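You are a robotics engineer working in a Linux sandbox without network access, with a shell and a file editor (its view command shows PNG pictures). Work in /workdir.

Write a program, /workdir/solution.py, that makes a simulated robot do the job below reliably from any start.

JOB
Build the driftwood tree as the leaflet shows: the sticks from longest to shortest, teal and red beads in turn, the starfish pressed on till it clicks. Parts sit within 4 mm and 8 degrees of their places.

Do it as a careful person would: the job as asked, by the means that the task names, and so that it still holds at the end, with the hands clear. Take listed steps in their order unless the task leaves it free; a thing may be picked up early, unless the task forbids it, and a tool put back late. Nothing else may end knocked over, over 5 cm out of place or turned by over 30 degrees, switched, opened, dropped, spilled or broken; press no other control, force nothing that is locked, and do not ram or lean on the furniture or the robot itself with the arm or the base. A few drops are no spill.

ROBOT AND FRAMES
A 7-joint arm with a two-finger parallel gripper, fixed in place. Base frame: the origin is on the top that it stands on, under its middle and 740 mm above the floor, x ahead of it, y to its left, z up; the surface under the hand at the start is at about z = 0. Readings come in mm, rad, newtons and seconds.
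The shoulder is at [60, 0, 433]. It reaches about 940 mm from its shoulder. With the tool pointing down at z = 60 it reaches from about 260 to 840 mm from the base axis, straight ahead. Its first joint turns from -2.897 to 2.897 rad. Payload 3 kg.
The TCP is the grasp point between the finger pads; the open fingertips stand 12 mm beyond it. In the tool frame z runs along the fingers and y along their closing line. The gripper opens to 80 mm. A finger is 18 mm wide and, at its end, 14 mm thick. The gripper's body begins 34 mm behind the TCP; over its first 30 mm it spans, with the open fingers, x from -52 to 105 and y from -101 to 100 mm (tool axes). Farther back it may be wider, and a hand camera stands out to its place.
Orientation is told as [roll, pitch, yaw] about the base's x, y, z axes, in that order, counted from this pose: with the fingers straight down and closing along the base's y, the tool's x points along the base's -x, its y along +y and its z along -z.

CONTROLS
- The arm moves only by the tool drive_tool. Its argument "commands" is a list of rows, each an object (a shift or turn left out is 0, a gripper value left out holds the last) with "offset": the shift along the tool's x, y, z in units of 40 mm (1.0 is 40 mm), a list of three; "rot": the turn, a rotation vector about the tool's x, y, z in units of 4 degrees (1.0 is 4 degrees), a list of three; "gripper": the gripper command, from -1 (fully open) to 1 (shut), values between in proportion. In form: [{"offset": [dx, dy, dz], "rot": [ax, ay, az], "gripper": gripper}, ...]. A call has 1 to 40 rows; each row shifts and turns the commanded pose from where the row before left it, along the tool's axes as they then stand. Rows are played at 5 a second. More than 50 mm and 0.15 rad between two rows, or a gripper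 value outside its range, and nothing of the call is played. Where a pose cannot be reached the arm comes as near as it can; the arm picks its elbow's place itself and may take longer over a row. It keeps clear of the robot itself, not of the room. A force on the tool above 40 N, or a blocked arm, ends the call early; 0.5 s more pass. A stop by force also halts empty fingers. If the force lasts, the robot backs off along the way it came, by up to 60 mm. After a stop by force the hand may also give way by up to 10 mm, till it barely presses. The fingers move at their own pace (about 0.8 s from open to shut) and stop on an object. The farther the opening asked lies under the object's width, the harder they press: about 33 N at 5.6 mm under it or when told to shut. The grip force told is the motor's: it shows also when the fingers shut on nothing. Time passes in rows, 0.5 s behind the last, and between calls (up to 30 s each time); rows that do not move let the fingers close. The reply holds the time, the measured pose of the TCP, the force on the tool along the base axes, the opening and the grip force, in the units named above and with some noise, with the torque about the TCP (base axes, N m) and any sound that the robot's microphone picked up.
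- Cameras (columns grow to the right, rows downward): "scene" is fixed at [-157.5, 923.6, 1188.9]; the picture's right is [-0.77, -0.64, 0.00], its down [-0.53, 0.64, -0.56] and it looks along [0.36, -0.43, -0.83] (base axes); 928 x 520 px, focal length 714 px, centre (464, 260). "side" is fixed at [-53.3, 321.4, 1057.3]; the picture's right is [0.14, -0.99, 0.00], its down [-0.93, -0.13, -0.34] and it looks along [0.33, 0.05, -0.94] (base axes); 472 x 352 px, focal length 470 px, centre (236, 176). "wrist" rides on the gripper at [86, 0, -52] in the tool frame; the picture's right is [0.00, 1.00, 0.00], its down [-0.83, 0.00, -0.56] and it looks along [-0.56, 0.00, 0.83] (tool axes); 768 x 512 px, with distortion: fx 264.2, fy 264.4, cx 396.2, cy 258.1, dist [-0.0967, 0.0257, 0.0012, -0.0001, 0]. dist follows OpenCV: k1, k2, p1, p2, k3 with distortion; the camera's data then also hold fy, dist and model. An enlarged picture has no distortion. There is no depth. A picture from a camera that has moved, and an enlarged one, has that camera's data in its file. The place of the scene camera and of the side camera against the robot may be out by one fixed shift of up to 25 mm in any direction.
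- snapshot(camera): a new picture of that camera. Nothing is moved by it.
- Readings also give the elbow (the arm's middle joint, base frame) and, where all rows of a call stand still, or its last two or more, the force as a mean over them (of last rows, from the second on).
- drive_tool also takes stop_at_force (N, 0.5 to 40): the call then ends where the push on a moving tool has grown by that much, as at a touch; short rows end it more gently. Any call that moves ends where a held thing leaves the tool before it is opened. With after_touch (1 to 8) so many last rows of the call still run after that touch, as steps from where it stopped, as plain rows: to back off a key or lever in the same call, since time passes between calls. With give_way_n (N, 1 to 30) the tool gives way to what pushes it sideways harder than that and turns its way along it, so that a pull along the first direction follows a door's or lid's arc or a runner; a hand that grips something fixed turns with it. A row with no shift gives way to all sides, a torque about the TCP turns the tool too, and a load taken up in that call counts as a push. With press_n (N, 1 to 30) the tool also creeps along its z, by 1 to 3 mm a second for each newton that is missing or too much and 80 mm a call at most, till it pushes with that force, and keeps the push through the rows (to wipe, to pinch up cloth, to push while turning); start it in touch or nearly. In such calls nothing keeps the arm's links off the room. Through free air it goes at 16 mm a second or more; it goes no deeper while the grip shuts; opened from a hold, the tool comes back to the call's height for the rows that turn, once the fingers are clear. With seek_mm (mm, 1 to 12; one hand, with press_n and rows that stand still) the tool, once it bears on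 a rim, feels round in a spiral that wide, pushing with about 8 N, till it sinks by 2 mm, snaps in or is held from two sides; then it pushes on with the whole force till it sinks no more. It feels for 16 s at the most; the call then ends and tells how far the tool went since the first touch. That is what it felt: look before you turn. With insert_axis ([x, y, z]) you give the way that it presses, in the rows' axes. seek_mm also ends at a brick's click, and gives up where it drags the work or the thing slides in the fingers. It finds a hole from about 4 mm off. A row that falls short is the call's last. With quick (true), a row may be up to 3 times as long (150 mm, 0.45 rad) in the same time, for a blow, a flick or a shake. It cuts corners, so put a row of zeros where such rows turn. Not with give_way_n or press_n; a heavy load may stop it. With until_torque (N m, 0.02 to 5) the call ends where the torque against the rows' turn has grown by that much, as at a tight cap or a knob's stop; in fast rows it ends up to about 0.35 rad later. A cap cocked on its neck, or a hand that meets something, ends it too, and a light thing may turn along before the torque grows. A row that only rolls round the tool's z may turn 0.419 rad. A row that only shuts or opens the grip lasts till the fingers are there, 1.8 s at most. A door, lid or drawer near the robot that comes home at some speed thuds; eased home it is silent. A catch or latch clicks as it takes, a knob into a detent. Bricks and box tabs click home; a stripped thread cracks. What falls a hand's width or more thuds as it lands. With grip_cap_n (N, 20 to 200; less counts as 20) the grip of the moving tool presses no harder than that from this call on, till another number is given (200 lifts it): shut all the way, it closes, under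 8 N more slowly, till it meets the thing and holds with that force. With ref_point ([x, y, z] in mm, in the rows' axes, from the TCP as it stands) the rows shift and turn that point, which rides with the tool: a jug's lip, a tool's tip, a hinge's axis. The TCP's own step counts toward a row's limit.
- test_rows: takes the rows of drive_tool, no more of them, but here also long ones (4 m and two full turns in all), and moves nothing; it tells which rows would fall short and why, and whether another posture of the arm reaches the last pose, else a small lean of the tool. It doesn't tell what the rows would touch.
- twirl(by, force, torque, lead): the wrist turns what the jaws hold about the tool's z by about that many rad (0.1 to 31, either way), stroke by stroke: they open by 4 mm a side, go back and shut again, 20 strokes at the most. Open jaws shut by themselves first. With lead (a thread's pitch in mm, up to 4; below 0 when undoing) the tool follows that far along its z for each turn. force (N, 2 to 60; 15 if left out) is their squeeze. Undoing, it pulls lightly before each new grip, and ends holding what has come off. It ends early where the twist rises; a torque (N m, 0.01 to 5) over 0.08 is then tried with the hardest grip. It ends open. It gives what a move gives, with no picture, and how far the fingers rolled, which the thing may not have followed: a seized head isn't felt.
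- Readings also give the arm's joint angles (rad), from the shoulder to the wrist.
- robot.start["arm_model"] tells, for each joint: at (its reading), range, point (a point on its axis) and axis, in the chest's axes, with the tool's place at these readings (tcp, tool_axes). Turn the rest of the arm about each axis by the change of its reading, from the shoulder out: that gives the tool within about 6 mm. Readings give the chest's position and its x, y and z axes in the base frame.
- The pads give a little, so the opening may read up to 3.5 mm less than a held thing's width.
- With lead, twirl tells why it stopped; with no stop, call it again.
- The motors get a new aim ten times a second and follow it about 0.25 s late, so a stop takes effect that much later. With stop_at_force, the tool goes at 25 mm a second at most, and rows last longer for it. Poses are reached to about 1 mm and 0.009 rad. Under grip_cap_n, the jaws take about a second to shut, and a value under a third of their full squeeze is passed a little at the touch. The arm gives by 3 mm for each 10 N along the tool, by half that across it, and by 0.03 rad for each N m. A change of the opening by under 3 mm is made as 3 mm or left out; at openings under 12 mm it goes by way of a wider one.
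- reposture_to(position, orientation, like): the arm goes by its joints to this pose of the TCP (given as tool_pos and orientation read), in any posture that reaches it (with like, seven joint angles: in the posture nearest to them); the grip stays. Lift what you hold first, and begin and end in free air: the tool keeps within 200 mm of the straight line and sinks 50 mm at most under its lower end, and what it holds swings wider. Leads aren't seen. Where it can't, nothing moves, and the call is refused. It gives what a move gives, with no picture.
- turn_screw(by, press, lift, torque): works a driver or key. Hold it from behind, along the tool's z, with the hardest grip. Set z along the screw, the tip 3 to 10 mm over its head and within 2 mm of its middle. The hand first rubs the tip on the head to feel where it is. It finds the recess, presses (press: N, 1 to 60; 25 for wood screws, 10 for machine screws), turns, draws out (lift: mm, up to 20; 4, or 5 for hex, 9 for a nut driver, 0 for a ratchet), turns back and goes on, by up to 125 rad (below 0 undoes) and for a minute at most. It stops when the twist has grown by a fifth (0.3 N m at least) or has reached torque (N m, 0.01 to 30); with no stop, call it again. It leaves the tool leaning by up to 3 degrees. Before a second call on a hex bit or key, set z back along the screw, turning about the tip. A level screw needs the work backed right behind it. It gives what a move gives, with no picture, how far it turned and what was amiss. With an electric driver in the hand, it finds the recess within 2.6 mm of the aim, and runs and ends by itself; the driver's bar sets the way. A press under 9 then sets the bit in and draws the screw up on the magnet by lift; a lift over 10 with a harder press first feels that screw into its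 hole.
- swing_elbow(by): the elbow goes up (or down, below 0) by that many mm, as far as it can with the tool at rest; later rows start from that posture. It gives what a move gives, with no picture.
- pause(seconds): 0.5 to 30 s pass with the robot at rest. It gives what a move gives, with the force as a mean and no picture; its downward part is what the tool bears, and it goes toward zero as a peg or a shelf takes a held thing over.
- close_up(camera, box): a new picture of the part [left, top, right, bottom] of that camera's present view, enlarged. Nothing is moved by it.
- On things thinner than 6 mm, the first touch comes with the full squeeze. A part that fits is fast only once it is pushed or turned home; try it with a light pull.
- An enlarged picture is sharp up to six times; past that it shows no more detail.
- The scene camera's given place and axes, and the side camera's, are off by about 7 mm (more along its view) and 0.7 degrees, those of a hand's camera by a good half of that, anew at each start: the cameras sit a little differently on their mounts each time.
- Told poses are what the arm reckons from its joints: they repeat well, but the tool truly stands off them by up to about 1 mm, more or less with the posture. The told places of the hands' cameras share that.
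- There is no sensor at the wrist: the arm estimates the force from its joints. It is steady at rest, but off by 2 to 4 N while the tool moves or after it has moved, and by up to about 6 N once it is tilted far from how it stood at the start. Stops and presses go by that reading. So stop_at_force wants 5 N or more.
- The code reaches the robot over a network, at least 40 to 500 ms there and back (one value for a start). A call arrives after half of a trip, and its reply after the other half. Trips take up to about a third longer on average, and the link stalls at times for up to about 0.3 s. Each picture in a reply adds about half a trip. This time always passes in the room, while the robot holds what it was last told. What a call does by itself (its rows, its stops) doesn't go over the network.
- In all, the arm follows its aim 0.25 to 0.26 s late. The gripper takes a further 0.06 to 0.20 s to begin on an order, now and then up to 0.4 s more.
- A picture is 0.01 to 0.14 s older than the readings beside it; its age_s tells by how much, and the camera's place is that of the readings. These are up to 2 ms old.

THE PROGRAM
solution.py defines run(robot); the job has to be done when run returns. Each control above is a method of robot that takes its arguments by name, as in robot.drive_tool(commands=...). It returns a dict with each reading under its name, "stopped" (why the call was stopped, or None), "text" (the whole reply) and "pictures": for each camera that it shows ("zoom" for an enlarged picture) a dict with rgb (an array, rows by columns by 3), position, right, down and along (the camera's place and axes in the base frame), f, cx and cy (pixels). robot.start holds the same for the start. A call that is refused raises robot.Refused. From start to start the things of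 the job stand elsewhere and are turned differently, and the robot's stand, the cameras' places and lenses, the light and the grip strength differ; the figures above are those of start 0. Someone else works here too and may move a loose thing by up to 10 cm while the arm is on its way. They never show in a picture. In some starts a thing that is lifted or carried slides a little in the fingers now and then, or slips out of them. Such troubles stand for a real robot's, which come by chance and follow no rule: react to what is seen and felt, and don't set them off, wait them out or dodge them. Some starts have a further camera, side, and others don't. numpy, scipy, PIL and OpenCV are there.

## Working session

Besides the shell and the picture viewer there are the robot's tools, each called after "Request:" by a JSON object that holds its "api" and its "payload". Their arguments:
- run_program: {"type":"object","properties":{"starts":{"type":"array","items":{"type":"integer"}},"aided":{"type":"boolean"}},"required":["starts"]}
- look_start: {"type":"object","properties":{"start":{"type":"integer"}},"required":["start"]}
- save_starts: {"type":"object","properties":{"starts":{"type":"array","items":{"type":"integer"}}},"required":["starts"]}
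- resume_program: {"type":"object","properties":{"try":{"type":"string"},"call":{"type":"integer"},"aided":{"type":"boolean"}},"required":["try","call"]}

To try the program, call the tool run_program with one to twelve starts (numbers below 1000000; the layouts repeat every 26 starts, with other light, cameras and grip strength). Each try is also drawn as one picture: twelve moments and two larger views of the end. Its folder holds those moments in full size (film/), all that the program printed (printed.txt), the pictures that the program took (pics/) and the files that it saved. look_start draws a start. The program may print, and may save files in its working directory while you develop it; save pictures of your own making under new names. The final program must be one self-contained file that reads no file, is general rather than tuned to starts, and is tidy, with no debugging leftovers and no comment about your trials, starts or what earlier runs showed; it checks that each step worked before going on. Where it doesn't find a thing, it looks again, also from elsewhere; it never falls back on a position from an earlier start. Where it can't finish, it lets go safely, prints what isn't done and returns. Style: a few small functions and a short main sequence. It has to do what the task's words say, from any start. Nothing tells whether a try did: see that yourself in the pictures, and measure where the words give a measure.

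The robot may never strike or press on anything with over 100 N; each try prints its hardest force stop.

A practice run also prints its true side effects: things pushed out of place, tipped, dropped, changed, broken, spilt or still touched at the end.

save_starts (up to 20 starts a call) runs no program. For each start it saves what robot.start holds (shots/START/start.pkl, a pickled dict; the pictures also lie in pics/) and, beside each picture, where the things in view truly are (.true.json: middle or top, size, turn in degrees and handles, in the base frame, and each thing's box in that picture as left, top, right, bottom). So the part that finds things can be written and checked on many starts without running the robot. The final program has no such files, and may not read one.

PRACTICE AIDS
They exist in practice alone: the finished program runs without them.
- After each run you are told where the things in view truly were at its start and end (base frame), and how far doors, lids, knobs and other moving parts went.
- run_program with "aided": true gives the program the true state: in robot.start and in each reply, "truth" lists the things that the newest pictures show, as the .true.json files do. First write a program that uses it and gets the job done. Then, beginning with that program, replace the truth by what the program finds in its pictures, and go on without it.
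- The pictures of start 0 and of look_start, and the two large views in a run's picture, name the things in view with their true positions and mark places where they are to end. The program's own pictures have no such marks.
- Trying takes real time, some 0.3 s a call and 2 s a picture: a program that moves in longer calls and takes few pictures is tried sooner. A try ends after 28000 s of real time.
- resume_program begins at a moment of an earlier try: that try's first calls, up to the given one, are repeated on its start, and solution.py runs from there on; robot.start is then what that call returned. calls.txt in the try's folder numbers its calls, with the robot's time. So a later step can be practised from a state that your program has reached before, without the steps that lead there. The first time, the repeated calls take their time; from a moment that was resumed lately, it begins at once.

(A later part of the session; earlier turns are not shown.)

```bash
cd /workdir; ls; wc -l src/*; cat build.sh
```

```text
build.sh
collect.py
cur.py
dbg.sh
dev.py
ed.py
heldset.py
kin.py
lg.py
lib0.py
maps.py
mont.py
pics
rect.py
rows.pkl
runs
shots
slides.py
solution.py
src
src_v1
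src_v2
src_v3
start0
t.py
t2.py
t3.py
t4.py
t5.py
t6.py
t7.py
t8.py
topview.py
truth.py
view
why.py
  134 src/a_head.py
   84 src/b_view.py
  101 src/c_parts.py
  156 src/d_fit.py
   84 src/debug.py
  183 src/e_table.py
  155 src/f_arm.py
  242 src/g_plan.py
  354 src/h_main.py
   15 src/x_reach.txt
   22 src/x_resume.txt
   56 src/x_topple.txt
 1586 total
cat src/[a-z]_*.py > solution.py
[ "$1" = dev ] && cat src/debug.py >> solution.py
python3 -c "import ast;ast.parse(open('solution.py').read())"
```

```bash
cd /workdir; cat src/a_head.py src/b_view.py src/c_parts.py
```

```text
"""Builds the driftwood tree: trunk, sticks and beads in turn, starfish on top.

Lengths are in mm and angles in degrees, joint angles aside. A pose is a 4 x 4
matrix in the base frame. A part's own frame lies at the lower mouth of its hole,
with z along the hole and x along a stick or across the starfish's plane.
"""
from collections import Counter
from copy import copy
from dataclasses import dataclass, field, replace
from functools import partial
from itertools import islice, product

import cv2
import numpy as np
from numpy.linalg import inv
from scipy import ndimage
from scipy.optimize import least_squares
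from scipy.spatial.transform import Rotation

# The kit in the leaflet's order: FAN maps the sticks' lengths to their angles from above.
FAN = {258: 2, 228: 23, 198: -18, 168: 13, 138: -20, 108: 15, 78: -3}
BEADS = ("teal", "red") * 3 + ("teal",)
STEPS = [("trunk", 0), *(step for length, bead in zip(FAN, BEADS) for step in (("stick", length), (bead, 0))),
         ("star", 0)]
HEIGHT = {"stand": 35.0, "trunk": 28.0, "stick": 15.0, "teal": 13.2, "red": 13.2, "star": 68.0}
WIDTH = {"stand": 140.0, "trunk": 31.0, "stick": 28.0, "teal": 22.0, "red": 22.0, "star": 68.0}
TINT = {"stick": (-0.25, -0.28, 0.1), "trunk": (-0.14, -0.22, -0.11),
        "teal": (-0.83, -0.37, 0.02), "red": (0.48, -0.25, -0.03)}
BEAD = (8.4, 0), (10.6, 3.1), (11.35, 6.6), (10.6, 10.1), (8.4, 13.2)
PROFILE = {"trunk": ((15.7, 0), (15.05, 28)), "teal": BEAD, "red": BEAD}
HOLE_RADIUS, ROD_RADIUS, ROD_TOP = 4.12, 3.0, 275.0

X, Y, Z = np.eye(3)
DOWN = np.diag([-1.0, 1.0, -1.0])
SHOULDER = np.array([60.0, 0.0])


class Trouble(Exception):
    """A step did not work."""


# ---------------------------------------------------------------- geometry

def turn(axis, degrees):
    return Rotation.from_euler(axis, degrees, degrees=True).as_matrix()


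def spin(vector):
    return Rotation.from_rotvec(vector, degrees=True).as_matrix()


def facing(yaw, tilt):
    """A tool orientation; a positive tilt raises the camera's side of the hand."""
    return turn("z", yaw) @ DOWN @ turn("y", tilt)


def frame(position, rotation=np.eye(3)):
    return np.vstack([np.column_stack([rotation, position]), [0, 0, 0, 1]])


def carry(pose, points):
    return points @ np.swapaxes(pose[..., :3, :3], -1, -2) + pose[..., None, :3, 3]


def heading(degrees):
    return np.stack([np.cos(np.radians(degrees)), np.sin(np.radians(degrees))], -1)


def bearing(vector):
    return np.degrees(np.arctan2(vector[..., 1], vector[..., 0]))


def wrap(degrees, period=360):
    return (degrees + period / 2) % period - period / 2


def at_height(xy, z):
    xy, z = np.broadcast_arrays(xy, np.asarray(z)[..., None])
    return np.concatenate([xy, z[..., :1]], -1)


def norm(vectors):
    return np.sqrt(np.einsum("...i,...i->...", vectors, vectors))


def unit(vectors):
    return vectors / norm(vectors)[..., None]


def square(middle, half, step):
    """A grid of points around the middle."""
    ticks = np.arange(-half, half + step / 2, step)
    return middle + np.stack(np.meshgrid(ticks, ticks, indexing="ij"), -1)


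def along(corners, step):
    """Points on the line through the corners, at most a step apart."""
    corners = np.array(corners, float)
    legs = [np.linspace(a, b, int(norm(b - a) / step) + 1, False) for a, b in zip(corners, corners[1:])]
    return np.concatenate(legs + [corners[-1:]])


@dataclass(eq=False)
class Part:
    """A thing of the kit. lying: the starfish is on its face. toppled: another part is on its side."""
    kind: str
    xy: np.ndarray
    yaw: float = 0.0
    length: float = 0.0
    lying: bool = False
    toppled: bool = False
    failures: int = 0
    moves: int = 0

    def attitude(self):
        """Its pose against the spot of the table that it rests on."""
        if self.toppled:
            return frame([0, HEIGHT[self.kind] / 2, WIDTH[self.kind] / 2 - 1], turn("x", 90))
        return frame(12.8 * self.lying * Z, turn("y", 99 * self.lying))

    def pose(self):
        return frame(at_height(self.xy, 0), turn("z", self.yaw)) @ self.attitude()

    def bulk(self):
        """The room that it takes: two ends, a radius around the line between them, and a height."""
        ahead, across, radius = heading(self.yaw), heading(self.yaw + 90), WIDTH[self.kind] / 2
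        if self.lying:
            return self.xy + np.outer([32, 33], ahead), radius + 1, 26
        if self.kind == "star":
            return self.xy + np.outer([-21, 21], across), 13, HEIGHT["star"]
        ends = self.xy + np.outer([-1, 1], ahead) * max(self.length / 2 - 11, 0)
        return ends, radius, 2 * radius if self.toppled else HEIGHT[self.kind]


# ---------------------------------------------------------------- pictures

class View:
    """A wrist picture; mount is the camera's true pose against its told one."""
    LENS = frame([87, 0, -53], turn("y", -34.22) @ turn("z", 90))

    def __init__(self, picture, gap, mount):
        self.picture, self.gap = picture, gap
        self.told = frame(picture["position"], np.stack([picture[k] for k in ("right", "down", "along")], 1))
        self.tool = self.told @ inv(self.LENS)
        self.axes, self.eye = (self.told @ mount)[:3, :3], (self.told @ mount)[:3, 3]
        self.rgb = picture["rgb"]

    def mounted(self, mount):
        return View(self.picture, self.gap, mount)

    def project(self, points):
        p, local = self.picture, (points - self.eye) @ self.axes
        x, y = np.clip(np.moveaxis(local[..., :2] / np.maximum(local[..., 2:], 1), -1, 0), -3, 3)
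        k1, k2, p1, p2, k3 = p.get("dist", np.zeros(5))
        r = x * x + y * y
        x, y = x * k + 2 * p1 * x * y + p2 * (r + 2 * x * x), y * k + 2 * p2 * x * y + p1 * (r + 2 * y * y)
        return np.stack([x * p["f"] + p["cx"], y * p.get("fy", p["f"]) + p["cy"]], -1) - 0.5

    def colours(self, points):
        uv = self.project(points).astype(np.float32).reshape(-1, points.shape[-2], 2)
        colours = cv2.remap(np.float32(self.rgb), uv, None, cv2.INTER_LINEAR, borderMode=cv2.BORDER_REPLICATE)
        return colours.reshape(points.shape)

    def logs(self, points):
        return np.log(self.colours(points) + 6)

    def sees(self, points):
        """Whether the points lie in the picture and are not hidden by the hand."""
        uv = self.project(points)
        seen = ((uv > 1) & (uv < np.array(self.rgb.shape[1::-1]) - 2)).all(-1)
        eye, rays = self.LENS[:3, 3], (points - self.eye) @ self.tool[:3, :3]
        for face in (10, 0, -10):
            hit = eye + rays * ((face - eye[0]) / np.minimum(rays[..., :1], -1e-3))
            out, z = np.abs(hit[..., 1]) - self.gap / 2, hit[..., 2]
            seen &= (z > -31) & ~((z < 16) & (out > -4) & (out < 20 + 0.7 * np.maximum(-z, 0)))
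        return seen

    def onto(self, points, z):
        """Where the rays through the points meet the height z."""
        rays = points - self.eye
        return (self.eye + rays * ((z - self.eye[2]) / rays[..., 2])[..., None])[..., :2]


def tint(colours):
    """Red against green, green against blue, and a little of the brightness."""
    return colours @ np.float32([[1, 0, 0.1], [-1, 1, 0.1], [0, -1, 0.1]])


class Plan:
    """A view laid flat on the table, with each spot's tint against that of the wood."""
    STEP, LEVEL = 1.5, 14.0

    def __init__(self, view):
        self.view, self.reach = view, 1.25 * view.eye[2] + 60
        strips = np.array_split(at_height(self.grid(), self.LEVEL), 20)
        self.seen = np.concatenate([view.sees(strip) & (norm((strip - view.eye)[..., :2]) < self.reach) for strip in strips])
        logs = np.concatenate([view.logs(strip) for strip in strips])
        self.light, tints = logs.mean(-1), cv2.GaussianBlur(tint(logs), (0, 0), 0.7)
        warmth = tints[..., :2].sum(-1)
        wood = np.median(tints[self.seen & (warmth > np.percentile(warmth[self.seen], 92) - 0.25)], 0)
        near = np.float32(self.seen & (norm((tints - wood)[..., :2]) < 0.2))[..., None]
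        spread = cv2.blur(np.dstack([(tints - wood) * near, near]), (61, 61))
        tints -= wood + spread[..., :3] / (spread[..., 3:] + 0.02)
        self.tint, self.wood = np.float16(tints), self.seen & (norm(tints[..., :2]) < 0.19)

    def grid(self):
        return square(self.view.eye[:2], self.reach, self.STEP)

    def at(self, layer, xy):
        index = np.clip(np.rint((xy - self.view.eye[:2] + self.reach) / self.STEP).astype(int), 0, len(layer) - 1)
        return layer[index[..., 0], index[..., 1]]

    def behind(self, layer, points):
        """The layer's values where points in space appear."""
        return self.at(layer, self.view.onto(points, self.LEVEL))


# ---------------------------------------------------------------- finding the parts

def hollowness(light, step):
    """By how much each spot of a grid is darker than all of a ring around it."""
    ring = np.rint(heading(np.arange(0, 360, 30)) * 6.8 / step).astype(int)
    return np.min([np.roll(light, shift, (0, 1)) for shift in ring], 0) - light


def dark_spots(plan):
    """The middles of all spots that are dark like a hole."""
    depth = hollowness(cv2.GaussianBlur(plan.light, (0, 0), 0.8), plan.STEP)
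    peaks = (depth == ndimage.maximum_filter(depth, 9)) & (depth > 0.4) & plan.seen
    for xy in plan.grid()[peaks & (cv2.blur(np.float32(plan.wood), (41, 41)) > 0.2)]:
        patch = square(xy, 6, plan.STEP)
        weight = np.maximum(plan.at(depth, patch) - 0.4 * plan.at(depth, xy), 0)
        yield np.tensordot(weight, patch) / weight.sum()


def greyish(plan, xy):
    return (norm(plan.at(plan.tint, xy)[..., :2] - TINT["stick"][:2]) < 0.19) & plan.at(plan.seen, xy)


def stick_at(plan, xy):
    """Direction and length of the stick that has its hole here, or None."""
    yaws, out = np.arange(0, 360, 2), np.arange(9, 150, 1.5)
    ahead, across = heading(yaws)[:, None, None], heading(yaws + 90)[:, None, None]
    strips = xy + ahead * out[:, None, None] + across * np.array([-5, 0, 5])[:, None]
    share = ndimage.uniform_filter1d(greyish(plan, strips).mean(-1), 5, axis=1)
    run = np.cumprod(share > 0.3, 1)
    both = (run * share).sum(1).reshape(2, -1)
    best = np.argmax(ndimage.gaussian_filter1d(both.min(0) + 0.3 * both.max(0), 1.5, mode="wrap"))
    ends = out[0] + 1.5 * run.sum(1)[[best, best + 90]]
    sides = xy + ahead[best] * np.linspace(-1, 1, 15)[:, None, None] * ends.min() + across[best] * [[-22], [22]]
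    if ends.min() < 30 or plan.at(plan.wood, sides).mean() < 0.5:
        return None
    body = square(0, ends.min() - 6, plan.STEP).reshape(-1, 2)
    body = body[np.abs(body @ heading(yaws[best] + 90)) < 19]
    body = body[greyish(plan, xy + body)]
    beyond = xy + heading(yaws[[best, best + 90]]) * (ends + np.array([[7], [10], [13]]))[..., None]
    ends = ends[plan.at(plan.wood, beyond).all(0)]
    length = 2 * ends.mean() - 4 if len(ends) and np.ptp(ends) < 12 else 0
    return (bearing(np.linalg.eigh(np.cov(body.T))[1][:, 1]), length) if length < 280 else None


def parts_in(plan):
    """The trunk, beads and sticks that a picture shows; a length of 0 is not known."""
    ring, found = heading(np.arange(0, 360, 20)), []
    for xy in dark_spots(plan):
        tints = plan.at(plan.tint, xy + 7 * ring)
        misfit = {kind: np.median(norm(tints - TINT[kind])) / norm(np.array(TINT[kind])) for kind in TINT}
        kind = min(misfit, key=misfit.get)
        if misfit[kind] > 0.5:
            continue
        if kind == "stick":
            shape = stick_at(plan, xy)
        else:
            shape = (0, 0) if plan.at(plan.wood, xy + (WIDTH[kind] / 2 + 10) * ring).mean() > 0.5 else None
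        if shape:
            found.append(Part(kind, plan.view.onto(at_height(xy, plan.LEVEL), HEIGHT[kind]), *shape))
    return found


def patches_like(plan, part, free):
    """The part, toppled, at each patch of its colour and size that lies on free spots of the picture."""
    colour, grid = np.array(TINT[part.kind]), plan.grid()
    labels, _ = ndimage.label(ndimage.binary_opening(free & plan.seen & (norm(plan.tint - colour) < norm(colour) / 2)))
    for label, box in enumerate(ndimage.find_objects(labels), 1):
        corners = cv2.boxPoints(cv2.minAreaRect(np.float32(grid[box][labels[box] == label])))
        short, long = sorted(np.diff(corners[:3], axis=0), key=norm)
        if -4 < norm(short) - HEIGHT[part.kind] < 14 and -0.2 < norm(long) / (part.length or WIDTH[part.kind]) - 1 < 0.3:
            yield replace(part, xy=np.float64(corners.mean(0)), yaw=bearing(long), toppled=True)


def stand_in(plan):
    """The stone as a pale disc with wood around it, or None."""
    grey = np.float32(plan.seen & (norm(plan.tint - TINT["stick"]) < 0.2))[::2, ::2]
    size = (plan.view.eye[2] - plan.LEVEL) / (plan.view.eye[2] - HEIGHT["stand"])
    radius = norm(square(0, 105 * size, 2 * plan.STEP)) / size
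    disc, rim, ring = (np.float32(mask / mask.sum()) for mask in
                       (radius < 66, (radius > 70) & (radius < 76), (radius > 85) & (radius < 100)))
    wood = cv2.filter2D(np.float32(plan.wood[::2, ::2]), -1, ring)
    score = (cv2.filter2D(grey, -1, disc) - 0.3 * cv2.filter2D(grey, -1, rim)) * (wood > 0.45)
    xy = plan.grid()[::2, ::2].reshape(-1, 2)[score.argmax()]
    near = score.max() > 0.67 and norm(xy - plan.view.eye[:2]) < 0.8 * plan.view.eye[2]
    return Part("stand", plan.view.onto(at_height(xy, plan.LEVEL), HEIGHT["stand"])) if near else None


def relief(left, right):
    """Points above the table, from two views that lie side by side."""
    base, focal = right.eye - left.eye, 240
    ahead = left.axes[:, 2] - base * (left.axes[:, 2] @ base) / (base @ base)
    axes = np.stack([base, np.cross(ahead, base), ahead])
    v, u = np.mgrid[-270:270, -480:420] / focal
    rays = np.dstack([u, v, np.ones_like(u)]) @ unit(axes)
    images = [np.uint8(np.clip(view.logs(view.eye + 100 * rays) * 70 - 140, 0, 255)) for view in (left, right)]
    matcher = cv2.StereoSGBM_create(0, 64, 5, 600, 4800, 1, 63, 15, 120, 1, cv2.STEREO_SGBM_MODE_HH)
    shift = matcher.compute(*images) / 16
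    points = left.eye + rays * (focal * norm(base) / np.maximum(shift, 1))[..., None]
    return points[(points[..., 2] > 45) & (points[..., 2] < 330) & left.sees(points) & right.sees(points)]
```

```bash
cd /workdir; cat src/d_fit.py src/e_table.py
```

```text
# ---------------------------------------------------------------- outlines, as rows of point and direction

def circle(radius, z=0.0, count=48):
    angles = np.linspace(0, 360, count, False)
    return np.stack([at_height(radius * heading(angles), z), at_height(heading(angles + 90), 0)], 1)


def flanks(eye, spine, wide, thick):
    """The two visible edges of a limb whose sections have these half axes."""
    side = unit(np.cross(spine[-1] - spine[0], spine - eye))
    a, b = (wide * side).sum(1, keepdims=True), (thick * side).sum(1, keepdims=True)
    reach = (wide * a + thick * b) / np.hypot(a, b)
    return np.concatenate([np.stack([edge, unit(np.gradient(edge, axis=0))], 1)
                           for edge in (spine + reach, (spine - reach)[::-1])])


SKIN = {kind: np.concatenate([circle(*ring)[:, 0] for ring in rings]) for kind, rings in PROFILE.items()}


def silhouette(kind, eye):
    """The edge of a bead or of the trunk against its background."""
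    ray, rays = HEIGHT[kind] / 2 * Z - eye, SKIN[kind] - eye
    side = unit(np.cross(ray, Z))
    ways = heading(np.arange(0, 360, 2.5)) @ (side, np.cross(unit(ray), side))
    outmost = (rays * (ray @ ray / (rays @ ray))[:, None] @ ways.T).max(0)
    reach = outmost / np.maximum(ways[::3] @ ways.T, 1e-3)
    return np.stack([eye + ray + reach.min(1)[:, None] * ways[::3], np.cross(unit(ray), ways[reach.argmin(1)])], 1)


def upright_outline(kind, eye):
    """The upper mouth of the hole, and of a round part also the silhouette."""
    mouth = circle(HOLE_RADIUS, HEIGHT[kind])
    return np.concatenate([mouth, silhouette(kind, eye)]) if kind in PROFILE else mouth


def star_outline(eye):
    out, edges = np.linspace(16, 30, 6)[:, None], [circle(13, 0 if eye[2] < 0 else 1, 32)]
    for arm in at_height(heading(np.arange(0, 360, 72)), 0)[:, ::-1]:
        across = np.cross(X, arm)
        edges += [flanks(eye, 34 * Z + out * arm, (11.6 - 0.25 * out) * across, (7.3 - 0.16 * out) * X),
                  [(34 * Z + 33.5 * arm, unit(np.cross(arm, eye - 34 * Z)))]]
    edges.append(flanks(eye, np.outer([9, 12, 15], Z), 8.5 * X, 8.5 * Y))
    return np.concatenate([*edges, circle(3.4 if eye[2] < -20 else 13, 0, 24)])


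def seen_outline(shape, pose, view):
    """Points of a shape at this pose, and the way across its edge as the view shows it."""
    outline = shape(carry(inv(pose), view.eye)[0])
    points, directions = carry(pose, outline[:, 0]), outline[:, 1] @ pose[:3, :3].T
    return points, unit(np.cross(directions, points - view.eye)), directions


def edge_marks(view, shape, pose, reach):
    """The strongest edge within reach of each point of the outline, with a weight."""
    points, across, directions = seen_outline(shape, pose, view)
    steps = np.linspace(-reach - 1, reach + 1, 81)
    probes = points[:, None] + across[:, None] * steps[:, None]
    colours = np.mean([view.colours(probes + s * directions[:, None]) for s in np.linspace(-0.4, 0.4, 5)], 0)
    colours /= colours.mean((1, 2), keepdims=True) + 10
    slopes = norm(ndimage.gaussian_filter1d(colours, 2.5, axis=1, order=1)) / 0.02
    slopes = np.tanh(slopes) * (slopes == ndimage.maximum_filter1d(slopes, 7, axis=1)) * np.exp(-0.5 * (steps / reach) ** 2)
    return probes[np.arange(len(points)), slopes.argmax(1)], across, slopes.max(1) * view.sees(points)


def fit(views, shape, pose, slack, reaches):
    """Shifts and turns a shape onto the pictures' edges; also tells what share of it lies on one.

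    slack is how far it may be off, along and about the base's axes.
    """
    def moved(change):
        shift, twist = np.split(change * slack, 2)
        return frame(pose[:3, 3] + shift, spin(twist) @ pose[:3, :3])

    def misses(change):
        return np.concatenate([((seen_outline(shape, moved(change), view)[0] - places) * across).sum(1)
                               for view, (places, across, _) in zip(views, marks)])

    change = np.zeros(6)
    for reach in reaches:
        marks = [edge_marks(view, shape, moved(change), reach) for view in views]
        weight = np.concatenate([mark[2] for mark in marks])
        change = least_squares(lambda c: np.r_[misses(c) * weight * 4 / reach, 0.5 * c], change, loss="cauchy", ftol=1e-3).x
    return moved(change), np.mean((np.abs(misses(change)) < reaches[-1] / 3) * weight)


def hole_fit(view, kind, pose, slack):
    """The pose of a part, looked for near this pose by the upper mouth of its hole; or None."""
    grid, top = square(0, 21, 0.3), HEIGHT[kind] * Z
    logs = cv2.GaussianBlur(view.logs(carry(pose, at_height(grid, HEIGHT[kind]))), (0, 0), 1)
    rings = np.rint(np.multiply.outer(HOLE_RADIUS + np.array([-0.8, 0.8]), heading(np.arange(0, 360, 15))) / 0.3)
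    inner, outer = (np.array([np.roll(logs, shift, (0, 1)) for shift in ring]) for ring in rings.astype(int))
    apart, uneven = (np.minimum(norm(ring - outer.mean(0)), 0.5).mean(0) for ring in (inner, outer))
    score = (apart - uneven) * (norm(grid) < 15)
    mouth = pose @ frame(at_height(grid.reshape(-1, 2)[score.argmax()], 0) + top)
    leans = np.outer((0, -12, 12, -24, 24) if slack[3] else 0, view.tool[:3, 1] @ pose[:3, :3])
    starts = [frame(0.04 * (view.eye - mouth[:3, 3])) @ mouth, *(mouth @ frame(0 * Z, spin(lean)) for lean in leans)]
    pose, share = max((fit([view], partial(upright_outline, kind), start @ frame(-top), slack, (1, 0.6, 0.4))
                       for start in starts), key=lambda pair: pair[1])
    return pose if score.max() > 0.1 and share > 0.4 else None


def outline_fit(view, spot):
    """How well the starfish or a round part fits a view near this spot of the table, and the spot where it does."""
    shape = star_outline if spot.kind == "star" else partial(silhouette if spot.toppled else upright_outline, spot.kind)
    pose, share = fit([view], shape, spot.pose(), np.array([4, 4, 0.3, 3, 3, 6]), (4, 2, 1))
    place = pose @ inv(spot.attitude())
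    return share, replace(spot, xy=place[:2, 3], yaw=bearing(place[:2, 0]))


def rod_fit(views, xy, lowest):
    """Where the rod stands, by its flanks above the lowest height in views from two sides; or None."""
    def shape(eye):
        return flanks(eye, np.outer(np.linspace(lowest - ROD_TOP, -4.5, 12), Z), ROD_RADIUS * X, ROD_RADIUS * Y)

    shifts, score = at_height(square(0, 16, 0.5).reshape(-1, 2), 0), 1
    for view in views:
        points, across, _ = seen_outline(shape, frame(at_height(xy, ROD_TOP)), view)
        inner, outer = (view.logs(points + side * across + shifts[:, None]) for side in (-0.5, 0.5))
        contrast = np.minimum(norm((inner - outer).reshape(len(shifts), 2, 4, 3, 3).mean(3)), 0.5).mean(2).min(1)
        score = score * contrast * np.clip(0.1 + (tint(inner - outer) @ (-1, 1, 0)).mean(1), 0.02, 0.3)
    pose = frame(at_height(xy, ROD_TOP) + shifts[np.argmax(score)])
    pose, share = fit(views, shape, pose, np.array([2, 2, 0, 0, 0, 0]), (0.8, 0.5))
    return pose[:2, 3] if share > 0.55 else None


def star_match(plan, star, shifts):
    """How well the starfish, moved by each of the shifts, explains a picture: pale pink arms, brass socket."""
    pose, shifts = star.pose(), at_height(shifts, 0)[:, None]
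    points, across = (rows[32:97] for rows in seen_outline(star_outline, pose, plan.view)[:2])
    inner, outer = (plan.behind(plan.tint, points + side * across + shifts) for side in (-2, 2.5))
    warm = (norm(inner[..., :2] - (0, -0.06)) < 0.2) & (norm(outer[..., :2]) < 0.25)
    edges = np.clip((inner - outer) @ (1, -1, 2) / 0.2, -0.5, 1) * warm
    brass = plan.behind(plan.tint, carry(pose, np.outer([2, 6, 10], Z)) + shifts) @ (-1, 1, 0)
    return edges.mean(1) + 0.15 * np.clip(brass.max(1) / 0.25, 0, 1)


def star_in(plans, middle, half):
    """The starfish, looked for at the brassiest spots of an area, or None."""
    grid, found = square(middle, half, 3), []
    seen, wood, brass = (sum(plan.behind(layer(plan), at_height(grid, 8)) * 1.0 for plan in plans) for layer in (
        lambda p: p.seen, lambda p: p.wood, lambda p: p.seen * np.clip(p.tint @ (-1, 1, 0) - 0.1, 0, 0.3)))
    brass = cv2.GaussianBlur(brass / (seen + 1), (0, 0), 1.5) * (cv2.blur(wood / (seen + 0.1), (31, 31)) > 0.45)
    brass *= (norm(grid - SHOULDER) < 880) & (grid[..., 0] > -250)
    brass *= brass == ndimage.maximum_filter(brass, 11)
    shifts = square(0, 10, 2).reshape(-1, 2)
    for spot in grid.reshape(-1, 2)[np.argsort(-brass.ravel())[:14]]:
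        near = sorted((p for p in plans if p.at(p.seen, spot)), key=lambda p: norm(p.view.eye[:2] - spot))[:5]
        for yaw, lying in product(range(0, 360, 10), (True, False)):
            if near and (lying or yaw < 180):
                star = Part("star", spot - 8 * lying * heading(yaw), yaw, lying=lying)
                scores = sum(star_match(plan, star, shifts) for plan in near) / (len(near) + 0.1)
                found.append((scores.max(), replace(star, xy=star.xy + shifts[scores.argmax()])))
    score, star = max(found, key=lambda pair: pair[0], default=(0, None))
    return star if score > 0.4 else None


# ---------------------------------------------------------------- what is on the table

def true_mount(plans):
    """The camera mount with which all views agree on where the holes are."""
    sightings = [(plan.view, part) for plan in plans for part in parts_in(plan)]
    heights = np.array([HEIGHT[part.kind] for _, part in sightings])
    rays = np.array([(at_height(part.xy, HEIGHT[part.kind]) - view.eye) @ view.axes for view, part in sightings])
    told, kinds = np.array([view.told for view, _ in sightings]), np.array([part.kind for _, part in sightings])

    def places(error):
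        cameras = told @ frame(error[:3], spin(error[3:]))
        eyes, ways = cameras[:, :3, 3], np.einsum("nij,nj->ni", cameras[:, :3, :3], rays)
        return eyes + ways * ((heights - eyes[:, 2]) / ways[:, 2])[:, None]

    error = np.zeros(6)
    for limit in (25, 6):
        a, b = np.nonzero(np.triu((norm(places(error)[:, None] - places(error)) < limit) & (kinds[:, None] == kinds), 1))
        error = least_squares(lambda e: np.r_[np.diff(places(e)[[a, b], :2], axis=0).ravel(), e * np.repeat([0.2, 2], 3)],
                              error, loss="soft_l1").x
    return frame(error[:3], spin(error[3:]))


def agreed(sightings, within):
    """One part for each spot that was sighted, those sighted most often first."""
    groups = []
    while sightings:
        group = max(([b for b in sightings if b.kind == a.kind and norm(b.xy - a.xy) < within] for a in sightings), key=len)
        sightings = [part for part in sightings if part not in group]
        groups.append(group)
    return [Part(group[0].kind, np.median([part.xy for part in group], 0),
                 bearing(sum(heading(2 * part.yaw) for part in group)) / 2,
                 np.median([part.length for part in group if part.length] or 0)) for group in groups]


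def grown(heights, cells):
    return cv2.dilate(heights, cv2.getStructuringElement(cv2.MORPH_ELLIPSE, (2 * cells + 1,) * 2))


class Table:
    """The loose parts, the tree so far, and the heights of everything else."""
    CELL, MARGINS, OFF_TABLE = 2.0, (1, 3, 6), 0.1
    GRID = np.stack(np.meshgrid(np.arange(-400, 1020, CELL), np.arange(-1020, 1020, CELL), indexing="ij"), -1)
    PLATE = (np.abs(GRID - (-31, 50)) < (181, 182)).all(-1)

    def __init__(self):
        self.parts, self.tree, self.stand, self.direction, self.clicked = [], [], None, 0.0, False
        self.clutter, self.proven = None, np.zeros(self.PLATE.shape, np.uint8)

    def cells(self, xy):
        index = np.clip(np.rint((xy - self.GRID[0, 0]) / self.CELL).astype(int), 0, np.array(self.PLATE.shape) - 1)
        return index[..., 0], index[..., 1]

    def drawn(self, bulks):
        heights = np.zeros(self.PLATE.shape, np.float32)
        for ends, radius, height in sorted(bulks, key=lambda bulk: bulk[2]):
            a, b = np.stack(self.cells(ends)[::-1], 1).tolist()
            cv2.line(heights, a, b, float(height), round(2 * radius / self.CELL))
        return heights

    def tops(self):
        """The heights of the stone and of each part on the rod."""
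        return np.cumsum([HEIGHT["stand"]] + [HEIGHT[part.kind] for part in self.tree])

    def missing(self):
        """The steps to come for which no part is known."""
        return Counter(STEPS[len(self.tree):]) - Counter((part.kind, part.length) for part in self.parts)

    def next_part(self):
        """The loose part to use next: of its kind the nearest to the tree, unless it gave trouble."""
        fitting = [part for part in self.parts if (part.kind, part.length) == STEPS[len(self.tree)]]
        return min(fitting, key=lambda part: norm(part.xy - self.stand.xy) + 1000 * part.failures, default=None)

    def stack(self, part, yaw):
        self.parts = [other for other in self.parts if other is not part]
        self.tree = [*self.tree, replace(part, yaw=yaw, lying=False)]

    def loose(self, plan, parts):
        """Those of the parts that a picture shows away from the tree."""
        rod = plan.view.onto(at_height(self.stand.xy, np.arange(35, ROD_TOP, 5)), plan.LEVEL)
        return [part for part in parts if norm(rod - part.xy).min() > 25]

    def toppled_in(self, plans, part):
        """The part on its side, where the pictures show something like it that is nothing else; or None."""
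        taken = self.drawn([other.bulk() for other in (self.stand, *self.parts) if other is not part])
        free = (grown(taken + self.PLATE, 2) == 0) & (self.clutter < 45)
        found = [patch for plan in plans
                 for patch in self.loose(plan, patches_like(plan, part, free[self.cells(plan.grid())]))]
        return min(found, key=lambda patch: norm(patch.xy - part.xy), default=None)

    def take_stock(self, plans, points):
        """Finds the stand and the parts that are still to go on; tells whether all are there."""
        stands = agreed([stand for stand in map(stand_in, plans) if stand], 15)
        stands = [stand for stand in stands if not self.stand or norm(stand.xy - self.stand.xy) < 140]
        if stands and not (self.stand and norm(stands[0].xy - self.stand.xy) < 25):
            self.stand = stands[0]
        if not self.stand:
            return False
        known, self.parts = self.parts, []
        found = agreed([part for plan in plans for part in self.loose(plan, parts_in(plan))], 10)
        found += filter(None, [star_in(plans, SHOULDER, 880)])
        found = [part for part in found if not self.tree or self.clutter[self.cells(part.xy)] < 45]
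        for kind, length in STEPS[len(self.tree):]:
            fitting = [part for part in found if part.kind == kind and abs(part.length - length) < 15]
            if fitting:
                found.remove(fitting[0])
                failures = sum(old.failures for old in known if norm(old.xy - fitting[0].xy) < 10)
                self.parts.append(replace(fitting[0], length=length, failures=failures))
        for part in sorted(known, key=lambda part: -part.failures):
            if part.kind != "star" and (part.kind, part.length) in self.missing():
                self.parts += filter(None, [self.toppled_in(plans, replace(part, failures=1))])
        corners = np.stack(self.cells(np.array([part.xy for part in [self.stand, *self.parts]]))[::-1], 1)
        cv2.fillConvexPoly(self.proven, cv2.convexHull(np.int32(corners)), 1)
        self.map_clutter(plans, points)
        return not self.missing()

    def map_clutter(self, plans, points):
        """Whatever is neither bare wood nor of the kit is in the way, as high as its relief."""
        bare = np.any([plan.behind(plan.wood, at_height(self.GRID, 8)) for plan in plans], 0)
        heights = np.float32(np.select([bare, ndimage.binary_fill_holes(bare)], [0, 40], self.OFF_TABLE))
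        kit = [self.stand, *self.parts, *(replace(part, xy=self.stand.xy) for part in self.tree)]
        kit = grown(self.drawn([part.bulk() for part in kit]) + self.PLATE, 11) > 0
        points = points[sum(plan.behind(plan.wood | plan.seen & kit[self.cells(plan.grid())], points) for plan in plans) < 2]
        np.maximum.at(heights, self.cells(points[:, :2]), points[:, 2])
        heights[kit] = 0
        heights = cv2.morphologyEx(cv2.medianBlur(heights, 3), cv2.MORPH_CLOSE, np.ones((5, 5)))
        labels, count = ndimage.label(heights > 60)
        for label in np.nonzero(ndimage.sum_labels(heights > 140, labels, range(count + 1)) > 500)[0]:
            self.add_board(heights, points[labels[self.cells(points[:, :2])] == label][::5])
        self.clutter = grown(heights, 2)

    def add_board(self, heights, points):
        """Puts a smooth ramp in place of the points, if they lie on a leaning leaflet."""
        xy1, z = at_height(points[:, :2], 1), points[:, 2]
        plane = least_squares(lambda c: xy1 @ c - z, np.linalg.lstsq(xy1, z, None)[0], loss="cauchy", f_scale=5)
        if np.median(np.abs(plane.fun)) < 12 and 1 < norm(plane.x[:2]) < 3:
            across, top = heading(bearing(plane.x) + 90), np.percentile(z[np.abs(plane.fun) < 12], 99) + 12
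            ramp, wide = at_height(self.GRID, 1) @ plane.x, self.GRID @ across
            left, right = np.percentile(points[np.abs(plane.fun) < 12, :2] @ across, (0.2, 99.8)) + (-3, 3)
            board = (wide > left) & (wide < right) & (ramp > -50) & (ramp < top + 10)
            heights[board] = np.clip(ramp[board], 0, top)

    def refresh(self, plan):
        """Takes over what a new picture shows, also of things that were moved; gives the parts that it shows."""
        seen = self.loose(plan, parts_in(plan))
        missed = [old for old in self.parts if all(norm(old.xy - new.xy) > 8 for new in seen)]
        for new in seen:
            same = [old for old in self.parts if old.kind == new.kind and norm(old.xy - new.xy) <= 8]
            moved = [old for old in missed if old.kind == new.kind and abs(old.length - new.length) < 15]
            old = min(same or moved, key=lambda part: norm(part.xy - new.xy), default=None)
            if old and norm(old.xy - new.xy) < 140 and (new.length or not old.length):
                old.xy, old.yaw, old.toppled = new.xy, new.yaw, False
                missed = [part for part in missed if part is not old]
        stand = stand_in(plan)
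        if stand and 25 < norm(stand.xy - self.stand.xy) < 140:
            self.stand.xy = stand.xy
        return [part for part in self.parts if part not in missed]

    def room(self, part):
        """How good each cell is for laying the part down: far from the rest, surely on the table, within reach."""
        taken = self.clutter + self.PLATE + self.drawn([other.bulk() for other in self.parts if other is not part])
        room, outside = (ndimage.distance_transform_edt(cells == 0) * self.CELL for cells in (taken, self.proven))
        room = np.minimum(np.minimum(room, norm(self.GRID - self.stand.xy) - 130), 110)
        return room - outside / 2 - np.abs(norm(self.GRID - SHOULDER) - 450) / 6 - 1000 * (room < 30)

    def crowding(self, held, threading=False):
        """A function that rates sets of points: 0 well clear, 1 near something, 2 very near, 3 touching."""
        axis = np.array([self.stand.xy] * 2)
        rod = [(axis, 6, ROD_TOP)] * (not threading)
        ground = self.drawn([part.bulk() for part in self.parts + [self.stand] if part is not held] + rod)
        ground = np.maximum(ground, self.clutter)
        ground[norm(self.GRID) < 105] = 500
        above = self.drawn([(*replace(part, xy=self.stand.xy).bulk()[:2], top - 12 * threading)
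                            for part, top in zip(self.tree, self.tops()[1:])])
        above[self.PLATE] = np.maximum(above[self.PLATE], 112)
        maps = [[grown(heights + (heights > 0) * np.float32(cells + 1), cells) for heights in (ground, above)]
                for cells in self.MARGINS]

        def rate(points):
            cells, z = self.cells(points[..., :2]), points[..., 2] + 0.5
            return sum(((z < low[cells]) | ((z > 53) & (z < high[cells]))).any(-1) * 1 for low, high in maps)
        return rate
```

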